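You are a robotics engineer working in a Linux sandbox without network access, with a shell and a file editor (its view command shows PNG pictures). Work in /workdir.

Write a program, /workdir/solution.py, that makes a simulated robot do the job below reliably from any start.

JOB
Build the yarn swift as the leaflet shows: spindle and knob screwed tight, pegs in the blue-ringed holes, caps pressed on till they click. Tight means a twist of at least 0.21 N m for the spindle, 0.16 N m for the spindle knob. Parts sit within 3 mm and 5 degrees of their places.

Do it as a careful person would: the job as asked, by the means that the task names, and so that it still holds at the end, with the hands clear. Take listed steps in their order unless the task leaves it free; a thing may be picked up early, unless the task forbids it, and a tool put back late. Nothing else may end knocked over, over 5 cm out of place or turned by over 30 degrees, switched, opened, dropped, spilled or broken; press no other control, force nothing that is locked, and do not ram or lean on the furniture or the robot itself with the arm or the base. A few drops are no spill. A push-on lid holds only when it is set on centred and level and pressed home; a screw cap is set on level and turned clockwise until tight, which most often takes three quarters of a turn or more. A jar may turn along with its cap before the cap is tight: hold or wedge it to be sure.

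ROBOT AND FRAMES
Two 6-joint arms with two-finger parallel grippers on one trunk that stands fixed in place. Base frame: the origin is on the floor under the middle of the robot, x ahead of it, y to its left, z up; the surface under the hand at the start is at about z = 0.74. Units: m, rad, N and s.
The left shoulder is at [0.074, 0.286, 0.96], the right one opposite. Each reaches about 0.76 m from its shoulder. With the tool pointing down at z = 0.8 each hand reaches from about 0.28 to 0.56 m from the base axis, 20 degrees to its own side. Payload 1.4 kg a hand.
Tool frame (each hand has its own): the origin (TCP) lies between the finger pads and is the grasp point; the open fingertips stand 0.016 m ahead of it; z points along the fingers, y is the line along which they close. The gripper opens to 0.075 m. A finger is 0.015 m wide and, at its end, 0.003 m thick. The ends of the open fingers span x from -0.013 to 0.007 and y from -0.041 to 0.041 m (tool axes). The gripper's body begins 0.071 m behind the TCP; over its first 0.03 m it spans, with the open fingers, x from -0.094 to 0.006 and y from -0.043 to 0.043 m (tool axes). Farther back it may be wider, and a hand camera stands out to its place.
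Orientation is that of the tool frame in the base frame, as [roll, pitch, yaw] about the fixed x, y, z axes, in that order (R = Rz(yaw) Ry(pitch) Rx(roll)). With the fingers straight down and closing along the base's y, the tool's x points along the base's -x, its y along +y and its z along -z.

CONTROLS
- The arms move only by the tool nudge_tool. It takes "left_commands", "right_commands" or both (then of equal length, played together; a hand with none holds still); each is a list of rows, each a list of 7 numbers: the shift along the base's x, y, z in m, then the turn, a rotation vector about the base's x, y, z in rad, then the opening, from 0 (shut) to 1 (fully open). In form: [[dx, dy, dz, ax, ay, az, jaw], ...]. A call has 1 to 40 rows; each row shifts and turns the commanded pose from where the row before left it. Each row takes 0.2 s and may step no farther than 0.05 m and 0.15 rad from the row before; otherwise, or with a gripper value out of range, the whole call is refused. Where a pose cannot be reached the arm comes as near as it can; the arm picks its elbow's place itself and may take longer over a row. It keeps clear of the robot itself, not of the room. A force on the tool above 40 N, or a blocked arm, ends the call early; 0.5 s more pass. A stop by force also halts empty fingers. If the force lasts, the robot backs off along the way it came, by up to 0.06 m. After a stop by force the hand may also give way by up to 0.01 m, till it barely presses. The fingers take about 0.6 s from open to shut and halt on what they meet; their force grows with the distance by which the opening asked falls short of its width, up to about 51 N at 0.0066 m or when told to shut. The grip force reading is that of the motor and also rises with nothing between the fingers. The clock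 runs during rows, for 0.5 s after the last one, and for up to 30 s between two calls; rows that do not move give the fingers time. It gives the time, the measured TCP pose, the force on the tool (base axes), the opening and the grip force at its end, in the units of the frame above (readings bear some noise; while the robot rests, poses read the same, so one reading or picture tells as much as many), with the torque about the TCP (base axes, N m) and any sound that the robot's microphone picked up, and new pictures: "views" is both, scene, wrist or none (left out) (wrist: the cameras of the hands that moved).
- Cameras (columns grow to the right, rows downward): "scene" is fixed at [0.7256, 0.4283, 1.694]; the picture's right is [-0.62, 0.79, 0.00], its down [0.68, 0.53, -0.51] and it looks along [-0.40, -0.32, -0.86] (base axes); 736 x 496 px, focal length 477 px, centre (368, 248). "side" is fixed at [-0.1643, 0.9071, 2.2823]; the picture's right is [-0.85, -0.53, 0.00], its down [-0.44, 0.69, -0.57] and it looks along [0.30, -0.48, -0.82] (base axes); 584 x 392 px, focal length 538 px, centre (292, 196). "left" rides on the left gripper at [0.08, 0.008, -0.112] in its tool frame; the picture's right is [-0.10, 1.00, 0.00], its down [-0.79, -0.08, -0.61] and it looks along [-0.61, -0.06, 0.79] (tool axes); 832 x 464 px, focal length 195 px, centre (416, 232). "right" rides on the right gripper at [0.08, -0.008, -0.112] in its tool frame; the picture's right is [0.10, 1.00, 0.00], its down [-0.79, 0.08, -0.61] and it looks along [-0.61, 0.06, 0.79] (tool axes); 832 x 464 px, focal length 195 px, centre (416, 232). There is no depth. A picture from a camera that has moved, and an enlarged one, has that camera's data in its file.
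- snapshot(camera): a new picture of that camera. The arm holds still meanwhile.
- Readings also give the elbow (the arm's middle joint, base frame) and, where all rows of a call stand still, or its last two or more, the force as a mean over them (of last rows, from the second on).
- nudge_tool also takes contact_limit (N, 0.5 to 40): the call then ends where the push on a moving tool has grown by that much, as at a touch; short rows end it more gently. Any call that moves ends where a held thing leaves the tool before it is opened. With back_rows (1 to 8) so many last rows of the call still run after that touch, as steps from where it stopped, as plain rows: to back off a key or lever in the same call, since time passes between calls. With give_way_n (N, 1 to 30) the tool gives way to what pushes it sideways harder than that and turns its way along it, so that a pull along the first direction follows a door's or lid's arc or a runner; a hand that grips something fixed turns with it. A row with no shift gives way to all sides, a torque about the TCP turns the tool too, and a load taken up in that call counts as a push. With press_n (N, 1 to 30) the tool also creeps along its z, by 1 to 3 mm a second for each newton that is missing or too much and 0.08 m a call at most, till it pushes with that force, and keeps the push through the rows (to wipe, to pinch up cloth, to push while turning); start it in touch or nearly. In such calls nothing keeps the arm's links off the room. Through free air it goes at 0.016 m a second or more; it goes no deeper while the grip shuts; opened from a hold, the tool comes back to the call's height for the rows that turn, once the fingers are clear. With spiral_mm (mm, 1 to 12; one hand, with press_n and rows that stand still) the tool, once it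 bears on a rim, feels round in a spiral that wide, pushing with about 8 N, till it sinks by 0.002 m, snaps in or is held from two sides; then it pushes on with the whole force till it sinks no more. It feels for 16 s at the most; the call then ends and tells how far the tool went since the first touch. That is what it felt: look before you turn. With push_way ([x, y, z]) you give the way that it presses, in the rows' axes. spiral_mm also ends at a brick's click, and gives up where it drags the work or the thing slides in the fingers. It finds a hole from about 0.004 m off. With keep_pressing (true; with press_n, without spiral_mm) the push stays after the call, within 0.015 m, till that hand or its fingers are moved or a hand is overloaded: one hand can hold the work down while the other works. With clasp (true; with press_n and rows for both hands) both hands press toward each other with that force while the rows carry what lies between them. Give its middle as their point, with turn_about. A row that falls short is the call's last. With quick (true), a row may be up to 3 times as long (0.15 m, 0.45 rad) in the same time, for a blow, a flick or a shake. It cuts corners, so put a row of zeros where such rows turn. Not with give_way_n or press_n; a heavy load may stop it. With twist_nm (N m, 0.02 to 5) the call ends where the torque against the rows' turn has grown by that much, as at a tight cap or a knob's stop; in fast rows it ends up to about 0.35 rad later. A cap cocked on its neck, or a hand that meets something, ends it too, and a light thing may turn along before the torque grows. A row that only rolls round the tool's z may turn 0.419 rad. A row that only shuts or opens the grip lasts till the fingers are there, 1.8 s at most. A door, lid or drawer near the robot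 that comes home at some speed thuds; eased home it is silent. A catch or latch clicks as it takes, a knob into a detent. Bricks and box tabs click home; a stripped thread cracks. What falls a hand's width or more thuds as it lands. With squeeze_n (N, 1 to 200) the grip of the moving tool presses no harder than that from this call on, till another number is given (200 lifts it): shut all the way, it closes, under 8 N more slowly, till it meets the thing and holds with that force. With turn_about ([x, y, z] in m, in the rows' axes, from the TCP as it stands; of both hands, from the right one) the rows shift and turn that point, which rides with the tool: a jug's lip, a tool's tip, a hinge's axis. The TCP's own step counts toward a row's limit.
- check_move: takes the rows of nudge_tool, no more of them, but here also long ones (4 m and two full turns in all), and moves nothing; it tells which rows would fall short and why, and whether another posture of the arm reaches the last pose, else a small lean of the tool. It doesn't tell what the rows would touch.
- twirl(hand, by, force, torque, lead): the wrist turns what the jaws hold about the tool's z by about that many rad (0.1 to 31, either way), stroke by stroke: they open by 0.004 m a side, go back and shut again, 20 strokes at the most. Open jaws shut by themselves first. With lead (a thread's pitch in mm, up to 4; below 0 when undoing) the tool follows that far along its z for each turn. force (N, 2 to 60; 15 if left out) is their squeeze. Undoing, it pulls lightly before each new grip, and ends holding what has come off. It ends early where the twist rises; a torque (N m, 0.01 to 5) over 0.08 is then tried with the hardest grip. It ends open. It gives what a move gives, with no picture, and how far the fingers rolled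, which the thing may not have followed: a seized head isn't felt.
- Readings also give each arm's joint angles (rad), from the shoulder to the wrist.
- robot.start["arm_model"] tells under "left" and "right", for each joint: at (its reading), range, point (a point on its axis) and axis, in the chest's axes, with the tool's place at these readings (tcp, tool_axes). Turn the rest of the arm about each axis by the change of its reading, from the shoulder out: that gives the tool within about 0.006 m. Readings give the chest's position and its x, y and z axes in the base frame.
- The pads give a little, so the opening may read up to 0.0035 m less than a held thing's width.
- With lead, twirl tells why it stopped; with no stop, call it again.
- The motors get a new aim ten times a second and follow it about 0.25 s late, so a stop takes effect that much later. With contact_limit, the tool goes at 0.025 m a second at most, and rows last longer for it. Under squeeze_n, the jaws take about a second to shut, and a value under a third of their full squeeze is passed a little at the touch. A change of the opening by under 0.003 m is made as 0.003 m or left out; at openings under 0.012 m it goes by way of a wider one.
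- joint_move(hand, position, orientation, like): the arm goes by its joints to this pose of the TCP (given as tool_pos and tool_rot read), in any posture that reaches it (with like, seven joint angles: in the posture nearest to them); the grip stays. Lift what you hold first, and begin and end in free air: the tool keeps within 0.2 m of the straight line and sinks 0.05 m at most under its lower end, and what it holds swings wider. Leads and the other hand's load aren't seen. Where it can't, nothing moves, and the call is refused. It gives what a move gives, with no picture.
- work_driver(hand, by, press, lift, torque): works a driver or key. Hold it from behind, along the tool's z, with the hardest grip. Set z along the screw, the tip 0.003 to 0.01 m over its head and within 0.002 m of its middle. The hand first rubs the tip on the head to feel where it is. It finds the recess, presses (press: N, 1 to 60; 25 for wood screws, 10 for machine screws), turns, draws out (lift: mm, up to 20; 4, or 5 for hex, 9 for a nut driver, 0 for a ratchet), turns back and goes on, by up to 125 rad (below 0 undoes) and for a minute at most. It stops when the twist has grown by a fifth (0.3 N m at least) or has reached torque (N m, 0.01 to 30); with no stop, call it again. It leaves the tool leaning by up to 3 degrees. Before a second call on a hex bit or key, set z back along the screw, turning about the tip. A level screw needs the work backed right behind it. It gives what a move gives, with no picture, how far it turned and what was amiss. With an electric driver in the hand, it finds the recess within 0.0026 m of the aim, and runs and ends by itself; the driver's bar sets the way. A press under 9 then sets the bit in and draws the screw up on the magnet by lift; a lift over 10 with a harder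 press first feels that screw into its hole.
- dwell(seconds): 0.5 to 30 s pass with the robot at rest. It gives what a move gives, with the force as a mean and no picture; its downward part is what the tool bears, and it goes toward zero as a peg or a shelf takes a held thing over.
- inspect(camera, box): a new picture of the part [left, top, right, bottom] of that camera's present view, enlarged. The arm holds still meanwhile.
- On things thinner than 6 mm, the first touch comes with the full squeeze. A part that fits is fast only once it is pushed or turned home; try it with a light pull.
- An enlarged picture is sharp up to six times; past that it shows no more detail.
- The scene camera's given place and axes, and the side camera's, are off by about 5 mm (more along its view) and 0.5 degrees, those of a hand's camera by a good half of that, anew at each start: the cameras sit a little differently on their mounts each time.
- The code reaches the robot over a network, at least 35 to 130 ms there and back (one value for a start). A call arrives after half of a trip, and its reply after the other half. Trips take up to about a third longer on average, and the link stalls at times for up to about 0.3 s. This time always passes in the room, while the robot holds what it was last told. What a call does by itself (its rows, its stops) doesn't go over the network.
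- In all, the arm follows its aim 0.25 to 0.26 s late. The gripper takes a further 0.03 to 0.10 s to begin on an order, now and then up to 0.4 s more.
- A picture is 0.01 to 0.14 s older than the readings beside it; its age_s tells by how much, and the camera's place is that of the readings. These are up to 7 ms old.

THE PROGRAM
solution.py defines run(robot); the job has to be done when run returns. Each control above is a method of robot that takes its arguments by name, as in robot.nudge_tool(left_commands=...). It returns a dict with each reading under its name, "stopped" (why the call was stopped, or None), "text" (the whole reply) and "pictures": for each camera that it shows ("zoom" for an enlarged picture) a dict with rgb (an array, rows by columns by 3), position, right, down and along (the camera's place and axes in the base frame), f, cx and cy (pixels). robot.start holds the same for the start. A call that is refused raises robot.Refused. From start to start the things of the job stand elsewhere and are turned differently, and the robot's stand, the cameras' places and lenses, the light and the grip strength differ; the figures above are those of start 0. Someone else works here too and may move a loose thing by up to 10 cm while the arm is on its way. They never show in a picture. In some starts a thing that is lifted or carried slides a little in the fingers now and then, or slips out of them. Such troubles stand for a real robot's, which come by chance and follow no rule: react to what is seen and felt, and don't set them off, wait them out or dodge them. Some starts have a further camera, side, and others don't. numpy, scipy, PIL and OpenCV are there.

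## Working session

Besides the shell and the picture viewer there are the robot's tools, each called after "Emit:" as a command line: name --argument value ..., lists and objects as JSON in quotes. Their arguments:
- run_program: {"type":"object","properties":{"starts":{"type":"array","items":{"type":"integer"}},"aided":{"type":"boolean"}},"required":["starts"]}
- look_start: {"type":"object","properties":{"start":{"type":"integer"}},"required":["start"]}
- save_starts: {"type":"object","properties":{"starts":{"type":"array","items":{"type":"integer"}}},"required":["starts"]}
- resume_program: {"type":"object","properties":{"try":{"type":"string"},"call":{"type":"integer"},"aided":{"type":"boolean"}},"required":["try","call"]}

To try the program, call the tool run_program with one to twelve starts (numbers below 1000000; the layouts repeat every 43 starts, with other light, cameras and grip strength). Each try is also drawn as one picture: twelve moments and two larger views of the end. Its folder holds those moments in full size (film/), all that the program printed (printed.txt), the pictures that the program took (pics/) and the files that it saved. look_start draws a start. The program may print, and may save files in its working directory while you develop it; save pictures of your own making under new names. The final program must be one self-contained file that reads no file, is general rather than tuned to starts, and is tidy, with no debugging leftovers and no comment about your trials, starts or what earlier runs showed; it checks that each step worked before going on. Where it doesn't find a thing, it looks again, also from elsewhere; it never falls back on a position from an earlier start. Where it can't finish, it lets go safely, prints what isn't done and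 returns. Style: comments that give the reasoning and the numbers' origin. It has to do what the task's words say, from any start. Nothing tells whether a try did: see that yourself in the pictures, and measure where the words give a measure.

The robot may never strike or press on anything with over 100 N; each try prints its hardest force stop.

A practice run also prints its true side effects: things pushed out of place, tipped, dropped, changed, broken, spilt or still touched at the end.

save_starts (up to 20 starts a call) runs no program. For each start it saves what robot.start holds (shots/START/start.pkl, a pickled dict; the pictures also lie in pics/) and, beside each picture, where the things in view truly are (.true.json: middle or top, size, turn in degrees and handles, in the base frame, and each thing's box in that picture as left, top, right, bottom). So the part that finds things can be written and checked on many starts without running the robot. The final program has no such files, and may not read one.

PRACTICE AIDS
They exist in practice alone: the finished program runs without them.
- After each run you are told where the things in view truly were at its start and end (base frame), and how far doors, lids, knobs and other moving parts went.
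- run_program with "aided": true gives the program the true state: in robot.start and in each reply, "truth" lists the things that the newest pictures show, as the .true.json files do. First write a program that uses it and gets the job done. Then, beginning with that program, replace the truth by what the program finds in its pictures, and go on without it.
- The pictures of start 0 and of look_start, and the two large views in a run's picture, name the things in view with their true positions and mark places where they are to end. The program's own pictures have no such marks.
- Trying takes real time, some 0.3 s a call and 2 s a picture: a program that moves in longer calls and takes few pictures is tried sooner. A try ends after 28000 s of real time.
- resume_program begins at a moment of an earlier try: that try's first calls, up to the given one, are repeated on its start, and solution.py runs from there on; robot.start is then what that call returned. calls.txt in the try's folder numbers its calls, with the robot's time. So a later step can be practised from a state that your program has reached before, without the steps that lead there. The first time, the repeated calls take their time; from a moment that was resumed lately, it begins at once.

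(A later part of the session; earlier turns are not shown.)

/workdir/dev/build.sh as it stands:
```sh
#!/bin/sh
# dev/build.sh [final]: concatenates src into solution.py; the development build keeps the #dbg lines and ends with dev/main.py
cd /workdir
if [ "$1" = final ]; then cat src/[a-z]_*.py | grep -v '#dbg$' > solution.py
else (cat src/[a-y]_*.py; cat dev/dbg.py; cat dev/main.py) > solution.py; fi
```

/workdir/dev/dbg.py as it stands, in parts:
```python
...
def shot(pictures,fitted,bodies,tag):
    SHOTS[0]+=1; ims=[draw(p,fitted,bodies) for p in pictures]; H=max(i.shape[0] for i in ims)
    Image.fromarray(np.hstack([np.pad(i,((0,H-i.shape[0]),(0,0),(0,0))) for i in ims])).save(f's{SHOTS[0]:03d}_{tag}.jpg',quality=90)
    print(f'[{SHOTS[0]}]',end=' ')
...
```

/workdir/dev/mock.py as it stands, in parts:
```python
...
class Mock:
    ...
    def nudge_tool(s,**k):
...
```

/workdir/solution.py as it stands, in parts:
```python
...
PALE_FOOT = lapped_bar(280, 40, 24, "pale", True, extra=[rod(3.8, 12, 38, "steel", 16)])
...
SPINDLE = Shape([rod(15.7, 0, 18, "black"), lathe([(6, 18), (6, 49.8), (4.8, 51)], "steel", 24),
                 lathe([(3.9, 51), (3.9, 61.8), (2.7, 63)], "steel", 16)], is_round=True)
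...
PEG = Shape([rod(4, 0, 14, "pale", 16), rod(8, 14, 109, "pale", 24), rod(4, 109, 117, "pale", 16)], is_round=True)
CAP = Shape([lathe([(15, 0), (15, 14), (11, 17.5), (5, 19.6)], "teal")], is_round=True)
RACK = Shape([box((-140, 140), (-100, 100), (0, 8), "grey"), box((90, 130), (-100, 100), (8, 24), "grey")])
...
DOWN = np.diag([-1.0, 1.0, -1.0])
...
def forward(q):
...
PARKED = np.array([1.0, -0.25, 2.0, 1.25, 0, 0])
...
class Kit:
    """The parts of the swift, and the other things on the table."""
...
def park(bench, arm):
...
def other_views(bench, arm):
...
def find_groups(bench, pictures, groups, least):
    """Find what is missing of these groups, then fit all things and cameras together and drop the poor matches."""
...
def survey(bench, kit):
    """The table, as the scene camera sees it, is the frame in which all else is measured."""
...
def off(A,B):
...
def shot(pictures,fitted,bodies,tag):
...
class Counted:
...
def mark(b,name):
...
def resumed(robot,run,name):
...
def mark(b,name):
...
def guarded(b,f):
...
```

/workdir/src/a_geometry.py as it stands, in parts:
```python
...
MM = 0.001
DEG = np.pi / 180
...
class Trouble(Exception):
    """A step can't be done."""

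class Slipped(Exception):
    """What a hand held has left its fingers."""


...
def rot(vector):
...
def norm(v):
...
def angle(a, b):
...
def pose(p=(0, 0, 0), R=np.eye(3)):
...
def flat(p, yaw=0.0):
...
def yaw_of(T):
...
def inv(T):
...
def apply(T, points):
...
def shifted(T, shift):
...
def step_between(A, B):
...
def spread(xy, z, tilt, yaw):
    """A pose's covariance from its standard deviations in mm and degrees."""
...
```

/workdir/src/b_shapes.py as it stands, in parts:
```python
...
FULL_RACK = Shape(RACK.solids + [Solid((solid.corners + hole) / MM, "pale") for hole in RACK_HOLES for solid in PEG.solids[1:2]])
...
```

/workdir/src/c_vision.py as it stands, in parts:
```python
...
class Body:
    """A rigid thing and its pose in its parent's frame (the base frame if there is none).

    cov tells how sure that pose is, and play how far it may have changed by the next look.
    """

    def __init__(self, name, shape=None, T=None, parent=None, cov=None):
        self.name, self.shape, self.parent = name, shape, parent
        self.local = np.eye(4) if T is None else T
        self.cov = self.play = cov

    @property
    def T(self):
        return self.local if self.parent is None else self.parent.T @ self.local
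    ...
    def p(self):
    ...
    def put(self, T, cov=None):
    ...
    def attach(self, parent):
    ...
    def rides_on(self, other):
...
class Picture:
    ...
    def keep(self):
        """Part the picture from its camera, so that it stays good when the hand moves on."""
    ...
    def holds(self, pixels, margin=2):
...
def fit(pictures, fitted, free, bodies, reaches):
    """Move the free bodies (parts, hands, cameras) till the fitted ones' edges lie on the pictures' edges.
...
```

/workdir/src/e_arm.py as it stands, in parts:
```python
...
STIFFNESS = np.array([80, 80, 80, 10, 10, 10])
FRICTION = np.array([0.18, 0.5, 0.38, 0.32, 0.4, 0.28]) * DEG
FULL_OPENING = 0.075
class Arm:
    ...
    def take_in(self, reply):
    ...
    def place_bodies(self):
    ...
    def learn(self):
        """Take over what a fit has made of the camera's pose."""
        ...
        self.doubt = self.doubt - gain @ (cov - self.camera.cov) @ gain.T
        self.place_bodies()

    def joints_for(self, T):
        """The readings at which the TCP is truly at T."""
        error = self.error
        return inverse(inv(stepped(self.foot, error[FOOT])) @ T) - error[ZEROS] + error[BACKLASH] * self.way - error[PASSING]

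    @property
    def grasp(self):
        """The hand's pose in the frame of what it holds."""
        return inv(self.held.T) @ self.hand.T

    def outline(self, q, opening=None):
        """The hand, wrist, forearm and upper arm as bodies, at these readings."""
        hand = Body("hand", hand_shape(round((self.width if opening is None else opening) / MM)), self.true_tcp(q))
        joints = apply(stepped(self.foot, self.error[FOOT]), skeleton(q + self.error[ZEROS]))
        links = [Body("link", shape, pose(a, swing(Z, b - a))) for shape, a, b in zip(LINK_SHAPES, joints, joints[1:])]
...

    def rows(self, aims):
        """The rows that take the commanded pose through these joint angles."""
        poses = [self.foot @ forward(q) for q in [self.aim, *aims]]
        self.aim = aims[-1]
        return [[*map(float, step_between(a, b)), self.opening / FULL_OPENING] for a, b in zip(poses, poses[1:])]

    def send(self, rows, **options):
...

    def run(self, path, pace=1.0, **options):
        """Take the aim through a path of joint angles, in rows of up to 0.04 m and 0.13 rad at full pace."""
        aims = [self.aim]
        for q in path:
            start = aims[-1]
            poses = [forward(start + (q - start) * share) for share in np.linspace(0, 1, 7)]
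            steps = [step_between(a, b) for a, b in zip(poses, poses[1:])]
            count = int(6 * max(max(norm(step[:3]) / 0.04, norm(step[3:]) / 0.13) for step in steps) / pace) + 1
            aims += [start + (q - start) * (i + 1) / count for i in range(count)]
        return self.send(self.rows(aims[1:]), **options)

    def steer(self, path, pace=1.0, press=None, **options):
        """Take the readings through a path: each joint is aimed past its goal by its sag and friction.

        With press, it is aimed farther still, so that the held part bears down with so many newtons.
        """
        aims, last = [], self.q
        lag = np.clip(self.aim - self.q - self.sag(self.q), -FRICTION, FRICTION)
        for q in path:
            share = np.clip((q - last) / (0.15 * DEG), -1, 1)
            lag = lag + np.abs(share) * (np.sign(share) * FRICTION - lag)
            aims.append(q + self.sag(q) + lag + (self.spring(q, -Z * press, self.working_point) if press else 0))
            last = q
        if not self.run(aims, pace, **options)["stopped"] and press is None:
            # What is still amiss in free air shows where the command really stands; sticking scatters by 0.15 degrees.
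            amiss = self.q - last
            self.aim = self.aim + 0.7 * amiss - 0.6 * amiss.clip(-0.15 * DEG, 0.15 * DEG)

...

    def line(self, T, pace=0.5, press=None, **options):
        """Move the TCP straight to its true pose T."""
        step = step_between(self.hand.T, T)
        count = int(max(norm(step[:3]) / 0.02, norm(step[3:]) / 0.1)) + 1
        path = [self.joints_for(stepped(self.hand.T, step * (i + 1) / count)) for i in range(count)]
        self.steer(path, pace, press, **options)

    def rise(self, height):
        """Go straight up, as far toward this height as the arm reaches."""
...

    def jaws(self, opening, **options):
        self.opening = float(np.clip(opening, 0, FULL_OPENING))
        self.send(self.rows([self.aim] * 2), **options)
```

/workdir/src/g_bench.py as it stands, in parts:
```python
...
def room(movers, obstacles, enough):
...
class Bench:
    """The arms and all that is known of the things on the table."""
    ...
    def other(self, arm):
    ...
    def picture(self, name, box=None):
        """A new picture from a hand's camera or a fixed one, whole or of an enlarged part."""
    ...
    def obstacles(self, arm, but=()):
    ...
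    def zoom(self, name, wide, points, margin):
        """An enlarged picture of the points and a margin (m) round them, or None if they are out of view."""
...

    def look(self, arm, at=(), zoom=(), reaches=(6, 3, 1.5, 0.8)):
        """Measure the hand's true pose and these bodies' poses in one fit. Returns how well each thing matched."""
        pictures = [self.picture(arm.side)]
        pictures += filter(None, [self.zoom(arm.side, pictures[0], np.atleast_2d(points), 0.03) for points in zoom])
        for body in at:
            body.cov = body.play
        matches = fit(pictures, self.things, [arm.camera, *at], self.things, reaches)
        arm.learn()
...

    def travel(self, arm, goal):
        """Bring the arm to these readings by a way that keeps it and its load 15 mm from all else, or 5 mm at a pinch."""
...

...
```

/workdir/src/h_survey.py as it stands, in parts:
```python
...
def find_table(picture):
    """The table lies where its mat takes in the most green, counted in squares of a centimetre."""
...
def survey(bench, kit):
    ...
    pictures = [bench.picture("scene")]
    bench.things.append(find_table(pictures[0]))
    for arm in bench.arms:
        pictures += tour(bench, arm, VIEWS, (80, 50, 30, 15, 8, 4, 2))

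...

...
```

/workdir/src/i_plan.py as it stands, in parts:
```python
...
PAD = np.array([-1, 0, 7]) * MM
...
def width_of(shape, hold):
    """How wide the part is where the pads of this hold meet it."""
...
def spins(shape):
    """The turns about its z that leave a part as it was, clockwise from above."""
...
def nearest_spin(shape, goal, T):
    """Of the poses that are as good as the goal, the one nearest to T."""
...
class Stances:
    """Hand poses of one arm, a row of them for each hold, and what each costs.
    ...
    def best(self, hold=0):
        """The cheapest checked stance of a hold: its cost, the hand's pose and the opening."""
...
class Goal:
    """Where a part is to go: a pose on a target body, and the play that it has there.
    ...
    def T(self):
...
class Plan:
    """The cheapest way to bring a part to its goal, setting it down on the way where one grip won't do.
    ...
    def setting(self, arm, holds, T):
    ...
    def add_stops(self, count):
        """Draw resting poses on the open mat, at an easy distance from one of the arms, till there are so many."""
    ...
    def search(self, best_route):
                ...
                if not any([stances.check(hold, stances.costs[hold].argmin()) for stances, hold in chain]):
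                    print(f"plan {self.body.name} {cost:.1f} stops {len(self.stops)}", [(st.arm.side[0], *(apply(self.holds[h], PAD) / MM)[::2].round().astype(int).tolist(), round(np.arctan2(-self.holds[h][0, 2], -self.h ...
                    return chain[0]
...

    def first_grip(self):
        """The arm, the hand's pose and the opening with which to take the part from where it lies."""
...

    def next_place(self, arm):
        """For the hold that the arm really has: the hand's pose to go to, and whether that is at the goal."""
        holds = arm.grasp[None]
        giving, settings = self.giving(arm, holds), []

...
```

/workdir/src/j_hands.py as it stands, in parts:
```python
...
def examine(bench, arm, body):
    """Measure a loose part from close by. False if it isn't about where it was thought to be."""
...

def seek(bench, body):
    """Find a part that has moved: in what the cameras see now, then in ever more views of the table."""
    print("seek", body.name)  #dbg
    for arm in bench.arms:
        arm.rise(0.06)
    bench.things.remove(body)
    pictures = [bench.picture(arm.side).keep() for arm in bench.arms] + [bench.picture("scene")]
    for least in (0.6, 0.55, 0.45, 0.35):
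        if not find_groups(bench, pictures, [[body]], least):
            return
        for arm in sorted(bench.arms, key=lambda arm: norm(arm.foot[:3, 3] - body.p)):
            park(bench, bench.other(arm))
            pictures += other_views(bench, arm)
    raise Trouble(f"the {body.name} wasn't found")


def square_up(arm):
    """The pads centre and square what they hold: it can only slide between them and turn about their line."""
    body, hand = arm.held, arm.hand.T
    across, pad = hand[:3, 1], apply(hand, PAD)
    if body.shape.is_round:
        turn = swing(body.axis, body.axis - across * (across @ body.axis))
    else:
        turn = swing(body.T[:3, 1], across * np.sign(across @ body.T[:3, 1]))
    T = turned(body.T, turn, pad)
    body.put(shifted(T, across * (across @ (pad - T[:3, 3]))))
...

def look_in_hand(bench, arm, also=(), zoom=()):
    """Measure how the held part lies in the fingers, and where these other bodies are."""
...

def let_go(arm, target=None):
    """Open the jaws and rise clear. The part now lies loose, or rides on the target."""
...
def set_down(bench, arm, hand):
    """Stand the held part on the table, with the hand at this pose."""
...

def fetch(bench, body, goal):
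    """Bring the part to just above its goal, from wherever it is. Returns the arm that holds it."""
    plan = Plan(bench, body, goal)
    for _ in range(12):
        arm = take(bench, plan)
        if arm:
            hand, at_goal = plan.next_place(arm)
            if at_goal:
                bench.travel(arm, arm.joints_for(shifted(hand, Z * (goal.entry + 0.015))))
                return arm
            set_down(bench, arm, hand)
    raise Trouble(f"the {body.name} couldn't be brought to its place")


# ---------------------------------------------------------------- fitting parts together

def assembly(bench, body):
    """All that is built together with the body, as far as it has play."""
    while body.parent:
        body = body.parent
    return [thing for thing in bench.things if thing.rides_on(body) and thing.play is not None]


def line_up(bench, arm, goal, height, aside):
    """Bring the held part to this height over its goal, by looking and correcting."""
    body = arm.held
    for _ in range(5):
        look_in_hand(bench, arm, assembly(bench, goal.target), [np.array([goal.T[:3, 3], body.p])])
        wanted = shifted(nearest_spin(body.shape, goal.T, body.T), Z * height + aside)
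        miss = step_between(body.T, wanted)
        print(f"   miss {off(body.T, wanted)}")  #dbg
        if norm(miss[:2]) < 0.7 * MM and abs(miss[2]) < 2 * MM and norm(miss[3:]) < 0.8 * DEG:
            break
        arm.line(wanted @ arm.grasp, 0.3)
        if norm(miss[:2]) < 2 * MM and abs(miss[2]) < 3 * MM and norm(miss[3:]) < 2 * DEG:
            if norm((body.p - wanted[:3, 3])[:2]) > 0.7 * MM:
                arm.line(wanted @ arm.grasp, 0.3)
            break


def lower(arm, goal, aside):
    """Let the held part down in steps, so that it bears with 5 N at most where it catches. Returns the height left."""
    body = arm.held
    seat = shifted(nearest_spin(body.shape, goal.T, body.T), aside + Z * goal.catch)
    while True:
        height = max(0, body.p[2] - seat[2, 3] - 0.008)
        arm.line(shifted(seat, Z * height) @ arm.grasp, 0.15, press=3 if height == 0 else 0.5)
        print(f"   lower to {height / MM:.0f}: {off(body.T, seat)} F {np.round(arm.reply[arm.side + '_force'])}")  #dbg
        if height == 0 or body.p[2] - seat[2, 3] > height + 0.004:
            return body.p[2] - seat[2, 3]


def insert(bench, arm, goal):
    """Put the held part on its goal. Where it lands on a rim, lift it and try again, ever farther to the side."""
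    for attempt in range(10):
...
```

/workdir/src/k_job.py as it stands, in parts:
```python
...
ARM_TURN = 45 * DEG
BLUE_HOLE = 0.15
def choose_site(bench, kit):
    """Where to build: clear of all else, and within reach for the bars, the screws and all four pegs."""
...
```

```bash
cd /workdir; python - <<'E'
def sub(f,a,b,n=1):
    s=open(f).read(); assert s.count(a)==n,(f,a,s.count(a)); open(f,'w').write(s.replace(a,b))
sub('src/a_geometry.py','''class Slipped(Exception):
    """What a hand held has left its fingers."""
''','''class Lost(Exception):
    """The body given with it has left the fingers, or is no longer where it was."""
''')
f='src/c_vision.py'
sub(f,'''    cov tells how sure that pose is, and play how far it may have changed by the next look.
''','''    cov tells how sure that pose is, and play how far it may have changed by the next look.
    A part that is fitted with play has its true place as home.
''')
sub(f,"        self.cov = self.play = cov\n","        self.cov = self.play = cov\n        self.home = None\n")
f='src/e_arm.py'
s=open(f).read()
i=s.index('    def rows(self'); j=s.index('    def run(self')
s=s[:i]+'''    def send(self, aims):
        """Take the commanded pose through these joint angles, one row for each."""
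        for first in range(0, len(aims), 40):
            poses = [self.foot @ forward(q) for q in [self.aim, *aims[first:first + 40]]]
            rows = [[*map(float, step_between(a, b)), self.opening / FULL_OPENING] for a, b in zip(poses, poses[1:])]
            try:
                self.take_in(self.robot.nudge_tool(**{self.side + "_commands": rows}))
            except self.robot.Refused as refusal:
                raise Trouble(f"a move was refused: {refusal}") from None
            self.aim = self.q if self.reply["stopped"] else aims[first:first + 40][-1]
            if self.held and self.width < 0.005:
                raise Lost(self.held)
            if self.reply["stopped"]:
                raise Trouble(f"the {self.side} arm was stopped: {self.reply['stopped']}")

'''+s[j:]
s=s.replace("def run(self, path, pace=1.0, **options):","def run(self, path, pace):").replace("        return self.send(self.rows(aims[1:]), **options)","        self.send(aims[1:])")
s=s.replace("def steer(self, path, pace=1.0, press=None, **options):","def steer(self, path, pace=1.0, press=None):")
s=s.replace('''        if not self.run(aims, pace, **options)["stopped"] and press is None:''','''        self.run(aims, pace)
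        if press is None:''')
s=s.replace("def line(self, T, pace=0.5, press=None, **options):","def line(self, T, pace=0.5, press=None):").replace("self.steer(path, pace, press, **options)","self.steer(path, pace, press)")
s=s.replace("def jaws(self, opening, **options):","def jaws(self, opening):").replace("self.send(self.rows([self.aim] * 2), **options)","self.send([self.aim] * 2)")
s=s.replace('''    @property
    def grasp(self):''','''    def heard(self, *sounds):
        return any(sound in line for line in self.reply["text"].splitlines() if line.startswith("heard") for sound in sounds)

    @property
    def grasp(self):''')
open(f,'w').write(s)

f='src/g_bench.py'
s=open(f).read()
i=s.index('    def look(self'); j=s.index('    def travel(self')
s=s[:i]+'''    def share(self, matches, body):
        """The matched share of a body and what is fixed to it; 1 if too little of them is in view to tell."""
        shares, counts = np.array([match for thing, match in matches.items()
                                   if thing is body or (thing.parent is body and thing.play is None)]).T
        return shares @ counts / counts.sum() if counts.sum() > (10 if body.shape.is_round else 40) else 1.0

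    def respin(self, picture, body):
        """Find how far the cross has spun."""
        bars = [thing for thing in self.things if thing.rides_on(body) and not thing.shape.is_round]
        start, trials = body.local, []
        for turn in np.arange(-90, 90, 9) * DEG:
            body.local, body.cov = start @ flat(np.zeros(3), turn), spread(0.3, 0.3, 0.5, 5)
            matches = fit([picture], bars, [body], self.things, (20, 8, 3))
            trials.append((sum((share - 0.3) * count for share, count in matches.values()), body.local))
        body.local = max(trials, key=lambda trial: trial[0])[1]

    def look(self, arm, at, points):
        """Measure the hand's true pose and these bodies' poses in one fit, with the points enlarged.

        Where a body matches badly, the search is widened. Returns each body's matched share.
        """
        pictures = [self.picture(arm.side)]
        pictures += filter(None, [self.zoom(arm.side, pictures[0], np.atleast_2d(points), 0.03)])
        former, poor = [body.local for body in at], []
        for reaches in ((6, 3, 1.5, 0.8), (20, 12, 6, 3, 1.5, 0.8)):
            arm.place_bodies()
            for body, local in zip(at, former):
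                body.local = local
                if body in poor and body.home is not None and not body.shape.is_round:
                    self.respin(pictures[0], body)
                body.cov = body.play
            matches = fit(pictures, self.things, [arm.camera, *at], self.things, reaches)
            shares = {body: self.share(matches, body) for body in at}
            poor = [body for body in at if shares[body] < 0.55]
            shot(pictures, self.things, self.things, "look")  #dbg
            print(" ".join(f"{b.name} {shares[b]:.2f}/{matches[b][1]}" for b in at if shares[b] < 0.7 or b is arm.held), end=" ")  #dbg
            if not poor:
                break
        arm.learn()
        return shares

'''+s[j:]
open(f,'w').write(s)

f='src/i_plan.py'
sub(f,'''    def next_place(self, arm):
        """For the hold that the arm really has: the hand's pose to go to, and whether that is at the goal."""
''','''    def any_stop(self, arm):
        """The hand's pose at which to set down what it holds, when nothing more is to be done with it."""
        self.add_stops(30)
        cost, hand, _ = min((self.setting(arm, arm.grasp[None], T).best() for T, _, _ in self.stops), key=lambda best: best[0])
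        if cost == np.inf:
            raise Trouble(f"no place to set the {self.body.name} down")
        return hand

    def next_place(self, arm):
        """For the hold that the arm really has: the hand's pose to go to, and whether that is at the goal."""
''')
sub(f,"round(np.arctan2(-self.holds[h][0, 2], -self.holds[h][2, 2]) / DEG)","round(angle(st.poses[h, st.costs[h].argmin()][:3, 2], -Z) / DEG)")
sub(f,"*(apply(self.holds[h], PAD) / MM)[::2].round().astype(int).tolist(), ","h, ")

s=open('src/j_hands.py').read()
head=s[:s.index('def seek(')]
sq=s[s.index('def square_up('):s.index('def look_in_hand(')]
setd=s[s.index('def let_go('):s.index('def fetch(')]
open('src/j_hands.py','w').write(head+'''def seek(bench, body):
    """Find a part that has moved, with all that rides on it: in what the cameras see now, then in ever more views."""
    print("seek", body.name)  #dbg
    for arm in bench.arms:
        arm.rise(0.06)
    before, play = body.T, body.play
    riders = [thing for thing in bench.things if thing.rides_on(body) and thing is not body]
    bench.things = [thing for thing in bench.things if not thing.rides_on(body)]
    body.attach(None)
    pictures = [bench.picture(arm.side).keep() for arm in bench.arms] + [bench.picture("scene")]
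    for least in (0.6, 0.55, 0.45, 0.35):
        if not find_groups(bench, pictures, [[body]], least):
            if riders:
                body.put(nearest_spin(body.shape, body.T, before))
                body.play = play
                bench.things += riders
            return
        for arm in sorted(bench.arms, key=lambda arm: norm(arm.foot[:3, 3] - body.p)):
            park(bench, bench.other(arm))
            pictures += other_views(bench, arm)
    bench.things += [body, *riders]
    raise Trouble(f"the {body.name} wasn't found")


'''+sq+'''def look_in_hand(bench, arm, also=(), points=None):
    """Measure how the held part lies in the fingers, and where these other bodies are."""
    body = arm.held
    square_up(arm)
    before = body.local  #dbg
    shares = bench.look(arm, [body, *also], body.middle if points is None else points)
    print(f"in hand {off(body.local, before)}", end=" ")  #dbg
    return shares


def grip(bench, plan):
    """Close the fingers on the part. Returns the arm that holds it, or None if it lay otherwise than was thought."""
    body = plan.body
    arm, hand, opening = plan.first_grip()
    hold = inv(body.T) @ hand
    park(bench, bench.other(arm))
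    arm.opening = opening
    bench.travel(arm, arm.joints_for(shifted(hand, Z * 0.05)))
    for height in (0.022, 0):
        before = body.T
        if not examine(bench, arm, body):
            raise Lost(body)
        body.put(nearest_spin(body.shape, body.T, before))
        hand = body.T @ hold
        stance = plan.stances(arm, hand[None, None], 0, [hold], height + 0.02, ((opening - width_of(body.shape, hold)) / 2,))
        if norm(body.middle - apply(before, body.shape.middle)) > 0.015 or stance.best()[0] == np.inf:
            return None
        arm.line(shifted(hand, Z * height))
    if norm(arm.hand.p - hand[:3, 3]) > 1 * MM:
        arm.line(hand)
    print(f"at grip {off(arm.hand.T, hand)}", end=" ")  #dbg
    arm.jaws(0)
    print(f"width {arm.width / MM:.1f}")  #dbg
    if abs(arm.width - width_of(body.shape, hold)) > 0.005:
        arm.jaws(opening)
        arm.rise(0.05)
        return None
    body.attach(arm.camera)
    arm.held = body
    square_up(arm)
    return arm


'''+setd+'''def fetch(bench, body, goal):
    """Bring the part to just above its goal, from wherever it is. Returns the arm that holds it."""
    plan = Plan(bench, body, goal)
    for _ in range(12):
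        arm = next((arm for arm in bench.arms if arm.held is body), None) or grip(bench, plan)
        if arm:
            arm.rise(0.05)
            look_in_hand(bench, arm)
            hand, at_goal = plan.next_place(arm)
            if at_goal:
                bench.travel(arm, arm.joints_for(shifted(hand, Z * (goal.entry + 0.015))))
                return arm
            set_down(bench, arm, hand)
    raise Trouble(f"the {body.name} couldn't be brought to its place")
''')
open('src/k_fitting.py','w').write('''

# ---------------------------------------------------------------- fitting parts together

# Both threads are M8.
PITCH = 1.25 * MM


def assembly(bench, body):
    """All that is built together with the body, as far as it has play; the pale foot comes first."""
    while body.parent:
        body = body.parent
    return [body] + [thing for thing in bench.things if thing.rides_on(body) and thing is not body and thing.play is not None]


def seat_of(body, goal):
    return nearest_spin(body.shape, goal.T, body.T)


def look_at_joint(bench, arm, goal):
    """Measure the held part against its goal."""
    swift = assembly(bench, goal.target)
    shares = look_in_hand(bench, arm, swift, np.array([goal.T[:3, 3], arm.held.p]))
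    if shares[swift[0]] < 0.35:
        raise Lost(swift[0])
    if goal.target.shape is PEG and shares[goal.target] < 0.35:
        raise Lost(goal.target)


def line_up(bench, arm, goal, height, aside):
    """Bring the held part to this height over its goal, by looking and correcting."""
    body = arm.held
    for _ in range(5):
        look_at_joint(bench, arm, goal)
        wanted = shifted(seat_of(body, goal), Z * height + aside)
        miss = step_between(body.T, wanted)
        print(f"miss {off(body.T, wanted)}")  #dbg
        if norm(miss[:2]) > 0.025:
            return False
        if norm(miss[:2]) < 0.7 * MM and abs(miss[2]) < 2 * MM and norm(miss[3:]) < 0.8 * DEG:
            break
        # Sideways first, as long as the part is well above.
        if norm(miss[:2]) > 3 * MM and miss[2] < -5 * MM:
            arm.line(shifted(wanted, -Z * (miss[2] + 5 * MM)) @ arm.grasp, 0.3)
        arm.line(wanted @ arm.grasp, 0.3)
        if norm(miss[:2]) < 2 * MM and abs(miss[2]) < 3 * MM and norm(miss[3:]) < 2 * DEG:
            if norm((body.p - wanted[:3, 3])[:2]) > 0.7 * MM:
                arm.line(wanted @ arm.grasp, 0.3)
            break
    return True


def lower(arm, goal, aside):
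    """Let the held part down in steps, short ones where it enters, so that it bears with 5 N at most if it catches."""
    body = arm.held
    seat = shifted(seat_of(body, goal), aside)
    height = goal.entry + 0.004
    while height > goal.catch and body.p[2] - seat[2, 3] < height + 0.004:
        height = max(goal.catch, height - (0.003 if height > goal.entry - 0.003 else 0.008))
        arm.line(shifted(seat, Z * height) @ arm.grasp, 0.15, press=2 if height == goal.catch else 0.5)
        print(f"{height / MM:.0f}:{off(body.T, seat).split(' |')[0]})", end=" ")  #dbg


def insert(bench, arm, goal):
    """Put the held part on its goal. Where it lands on a rim, lift it and try again, ever farther to the side.

    The cross gives way by a centimetre under a part that has missed, so only a look tells whether it is in.
    """
    body = arm.held
    for attempt in range(12):
        aside = rot(Z * 2.4 * attempt)[0] * 0.6 * MM * np.sqrt(max(0, attempt - 2))
        if not line_up(bench, arm, goal, goal.entry + 0.004, aside):
            return False
        hover = arm.hand.T
        lower(arm, goal, aside)
        look_at_joint(bench, arm, goal)
        left = (inv(goal.T) @ body.T)[2, 3] - goal.catch
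        print(f"LEFT {left / MM:.1f}")  #dbg
        if left < min(3.5 * MM, (goal.entry - goal.catch) / 2):
            return True
        arm.line(shifted(hover, Z * 0.003), 0.3)
    return False


def snap_on(arm, goal, seat):
    """Press the held cap down, ever harder, till it is heard to snap. The cross first rocks down by 9 mm."""
    for press in (8, 12, 15, 18, 21, 24):
        arm.line(shifted(seat, -Z * 0.009) @ arm.grasp, 0.15, press=press)
        print(f"press {press} {off(arm.held.T, seat)}", end=" ")  #dbg
        if arm.heard("snap", "click") or arm.held.p[2] < seat[2, 3] - 0.022:
            break
    return arm.heard("snap", "click")


def ease(bench, arm, goal):
    """Take the load off before letting go, and bring the cross back level and toward its place.

    Let go while it is rocked, the cross would kick against the fingers and spin.
    """
    for body in assembly(bench, goal.target)[1:]:
        if body.home is not None:
            home = nearest_spin(body.shape, body.home, body.local)
            turn = 0 if body.shape.is_round else yaw_of(inv(home) @ body.local)
            body.local = home @ flat(np.zeros(3), turn - np.clip(turn, -10 * DEG, 10 * DEG))
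    arm.line(seat_of(arm.held, goal) @ arm.grasp, 0.15, press=0)


def twist_of(arm):
    """The twist on a screw: the lesser of what the roll joint's spring tells, less its friction, and the reading."""
    return min((arm.aim - arm.q - FRICTION)[5] * STIFFNESS[5], arm.reply[arm.side + "_ft_torque"][2])


def screw(bench, arm, body, goal):
    """Turn the part down its thread, stroke by stroke, till it is tight.

    The hand bears down with 12 N all the while. That gives the feet some 0.5 N m of hold on the mat: enough
    to tighten against, and they would slip before a thread came to harm.
    """
    hold = pose(Z * (12 if body.shape is SPINDLE else 17) * MM, DOWN) @ pose(-PAD)
    width = width_of(body.shape, hold)
    for number in range(36):
        arm.jaws(width + 0.012)
        body.put(shifted(goal.T, Z * (body.p[2] - goal.T[2, 3])))
        body.play = spread(0.1, 1.5, 0.1, 1)
        swift = assembly(bench, body)
        if bench.look(arm, swift, body.middle)[swift[0]] < 0.35:
            raise Lost(swift[0])
        height = body.p[2] - goal.T[2, 3]
        stances = Stances(arm, (shifted(goal.T, Z * max(0, height)) @ spins(body.shape) @ hold)[None], 0, [width],
                          bench.obstacles(arm, [body]), 0.01, (0.006,))
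        stroke = stances.poses[0, stances.stroke()]
        if len(stroke) < 3:
            raise Trouble(f"no room to turn the {body.name}")
        now = np.argmax(stroke[:, :3, 0] @ arm.hand.T[:3, 0])
        arm.steer([arm.joints_for(T) for T in stroke[now::-1]])
        print(f"stroke {number} h {height / MM:.1f} hand {off(arm.hand.T, stroke[0]).split(' |')[0]}) yaw {yaw_of(goal.T) / DEG:.0f}", end=" ")  #dbg
        arm.jaws(0)
        if abs(arm.width - width) > 0.005:
            arm.jaws(width + 0.012)
            raise Lost(body)
        arm.steer([arm.joints_for(stroke[0])], press=12)
        path = [arm.joints_for(shifted(T, -Z * PITCH * i / 24)) for i, T in enumerate(stroke)]

        # Far from the seat a stroke is one move. Near it, the twist is read every 15 degrees, then every 3.
        if height > 2 * MM:
            arm.steer(path[1:], 0.8, press=12)
        else:
            steps, done = np.vstack([np.linspace(a, b, 5, endpoint=False) for a, b in zip(path, path[1:])]), 0
            while done + 5 < len(steps) and twist_of(arm) < goal.twist:
                done += 5 if twist_of(arm) < 0.12 else 1
                arm.steer([steps[done]], 0.8, press=12)
                print(f"{twist_of(arm) * 100:.0f}", end=" ")  #dbg
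        tight = twist_of(arm) >= goal.twist
        print(f"twist {twist_of(arm):.2f}")  #dbg
        arm.steer([arm.q], press=0)
        if tight:
            arm.jaws(width + 0.012)
            arm.rise(0.06)
            return
    raise Trouble(f"the {body.name} didn't become tight")


def seated(bench, arm, body, goal):
    """Look whether the part that was let go sits in its place: 3 mm and 5 degrees are allowed."""
    body.play = spread(0.3 if body.shape.is_round else 1.5, 3, 2, 2)
    share = bench.look(arm, assembly(bench, body), body.middle)[body]
    miss = step_between(seat_of(body, goal), body.T)
    print(f"SEATED? {body.name} {share:.2f} {off(body.T, seat_of(body, goal))}")  #dbg
    if share < 0.4:
        raise Lost(body)
    if norm(miss[:3]) > 3 * MM or norm(miss[3:5]) > 5 * DEG:
        return False
    body.play = goal.play
    if goal.play is None:
        body.put(seat_of(body, goal))
    else:
        body.home = goal.local
    return True
''')
import os; os.rename('src/k_job.py','src/l_job.py')
E
cat >> src/l_job.py <<'E'


def persist(bench, step, *arguments):
    """Try a step till it tells that it has worked, finding again whatever gets lost on the way."""
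    for tries_left in range(7, -1, -1):
        try:
            if step(bench, *arguments):
                return
        except Lost as lost:
            body = lost.args[0]
            print("LOST", body.name)  #dbg
            mark(bench, f"lost{bench.robot.n}")  #dbg
            for arm in bench.arms:
                if arm.held is body:
                    arm.held = None
                    body.attach(None)
                    arm.jaws(0.02)
            seek(bench, body)
        except Trouble as trouble:
            print("TROUBLE", trouble)  #dbg
            mark(bench, f"trouble{bench.robot.n}")  #dbg
            if tries_left < 5:
                raise
            clear_hands(bench)
    raise Trouble("it failed time and again")


def clear_hands(bench):
    """Set down what the hands hold, and fold the arms out of the way."""
    for arm in bench.arms:
        if arm.held:
            arm.rise(0.05)
            set_down(bench, arm, Plan(bench, arm.held, Goal(bench.things[0], np.eye(4))).any_stop(arm))
        elif norm(arm.q - PARKED * arm.mirror) > 0.05:
            arm.rise(0.05)
    for arm in bench.arms:
        park(bench, arm)


def lay_foot(bench, kit):
    """Lay the pale foot, stud up, where the swift can be built."""
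    foot = kit.pale_foot
    site = choose_site(bench, kit)
    if site is not None:
        arm = fetch(bench, foot, Goal(Body("site", T=site), np.eye(4)))
        set_down(bench, arm, nearest_spin(PALE_FOOT, site, foot.T) @ arm.grasp)
        if not examine(bench, arm, foot):
            raise Lost(foot)
    foot.play = spread(2, 0.4, 0.15, 1.5)
    return True


def fit_part(bench, body, goal):
    arm = fetch(bench, body, goal)
    mark(bench, f"hover{bench.robot.n}")  #dbg
    seat = seat_of(body, goal)
    if not insert(bench, arm, goal):
        return False
    if goal.twist:
        body.attach(goal.target)
        arm.held = None
        screw(bench, arm, body, goal)
    else:
        if body.shape is CAP and not snap_on(arm, goal, pose([*body.p[:2], seat[2, 3]], body.T[:3, :3])):
            return False
        ease(bench, arm, goal)
        let_go(arm, goal.target)
    return seated(bench, arm, body, goal)


def freest(bench, bodies):
    """Of the like parts that are still loose, the one with the most room round it."""
    return max((body for body in bodies if body.parent is None),
               key=lambda body: room([body], [thing for thing in bench.things[1:] if thing is not body and thing.shape is not RACK], 0.04))


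def steps(bench, kit):
    """The leaflet's steps: what each is, and the calls that do it. Heights are from the parts' sizes."""
    foot = kit.pale_foot
    yield "find the parts", lambda bench: survey(bench, kit) or True
    yield "lay the pale foot", lay_foot, kit
    yield "fit the dark foot", fit_part, kit.dark_foot, Goal(foot, flat(Z * 0, 90 * DEG), 0.026)
    yield "screw the spindle on", fit_part, kit.spindle, Goal(foot, pose(Z * 0.024), 0.014, 0.0075, twist=0.36)
    yield "fit the bush", fit_part, kit.bush, Goal(foot, pose(Z * 0.042), 0.045)
    yield "fit the pale arm", fit_part, kit.pale_arm, Goal(foot, flat(Z * 0.054, ARM_TURN), 0.033, play=spread(0.4, 0.4, 1.5, 2))
    yield "fit the dark arm", fit_part, kit.dark_arm, Goal(kit.pale_arm, flat(Z * 0, 90 * DEG), 0.033)
    yield "screw the knob on", fit_part, kit.knob, Goal(foot, pose(Z * 0.075), 0.012, 0.0065, twist=0.3)
    holes = [Goal(bar, pose([x, 0, 0.006]), 0.014, play=spread(0.3, 0.5, 1.5, 1))
             for bar in (kit.pale_arm, kit.dark_arm) for x in (-BLUE_HOLE, BLUE_HOLE)]
    # The far side comes first, so that the arm needn't reach over a peg.
    for hole in sorted(holes, key=lambda hole: -norm(hole.T[:3, 3] - bench.right.foot[:3, 3])):
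        yield "fit a peg", fit_part, freest(bench, kit.pegs), hole
    for peg in sorted(kit.pegs, key=lambda peg: -norm(peg.p - bench.right.foot[:3, 3])):
        yield "press a cap on", fit_part, freest(bench, kit.caps), Goal(peg, pose(Z * 0.109), 0.008, 0.002)
E
cat > dev/main.py <<'E'
RESUME=None
def go(b,k):
    for i,(name,*call) in enumerate(steps(b,k)):
        if i<getattr(b,'step',0): continue
        persist(b,*call); b.step=i+1; mark(b,f'step{i}')
    clear_hands(b); print('ALL DONE cross',yaw_of(k.pale_arm.local)/DEG)
def run(robot):
    if RESUME: b=resumed(robot,*RESUME)
    else: b=Bench(Counted(robot)); b.kit=Kit()
    guarded(b,go)
E
dev/build.sh; python -m pyflakes solution.py 2>/dev/null | head; python -c "import ast;ast.parse(open('solution.py').read())"; grep -n "Slipped\|\.rows(\|lose_step" solution.py
```

```text
(no output)
```

```bash
cd /workdir; python - <<'E'
def sub(f,a,b,n=1):
    s=open(f).read(); assert s.count(a)==n,(f,a,s.count(a)); open(f,'w').write(s.replace(a,b))
sub('src/l_job.py',"if body.parent is None),\n","if body.parent is None), default=None,\n")
sub('src/h_survey.py',"    bench.things.append(find_table(pictures[0]))\n","    bench.things, kit.rack.shape = [find_table(pictures[0])], FULL_RACK\n")
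sub('dev/dbg.py',"quality=90","quality=80")
E
dev/build.sh; df -h /workdir /tmp | tail -2; du -sh runs
```

```text
/dev/vda        252G  2.4G   79G   3% /
/dev/vda        252G  2.4G   79G   3% /
853M	runs
```

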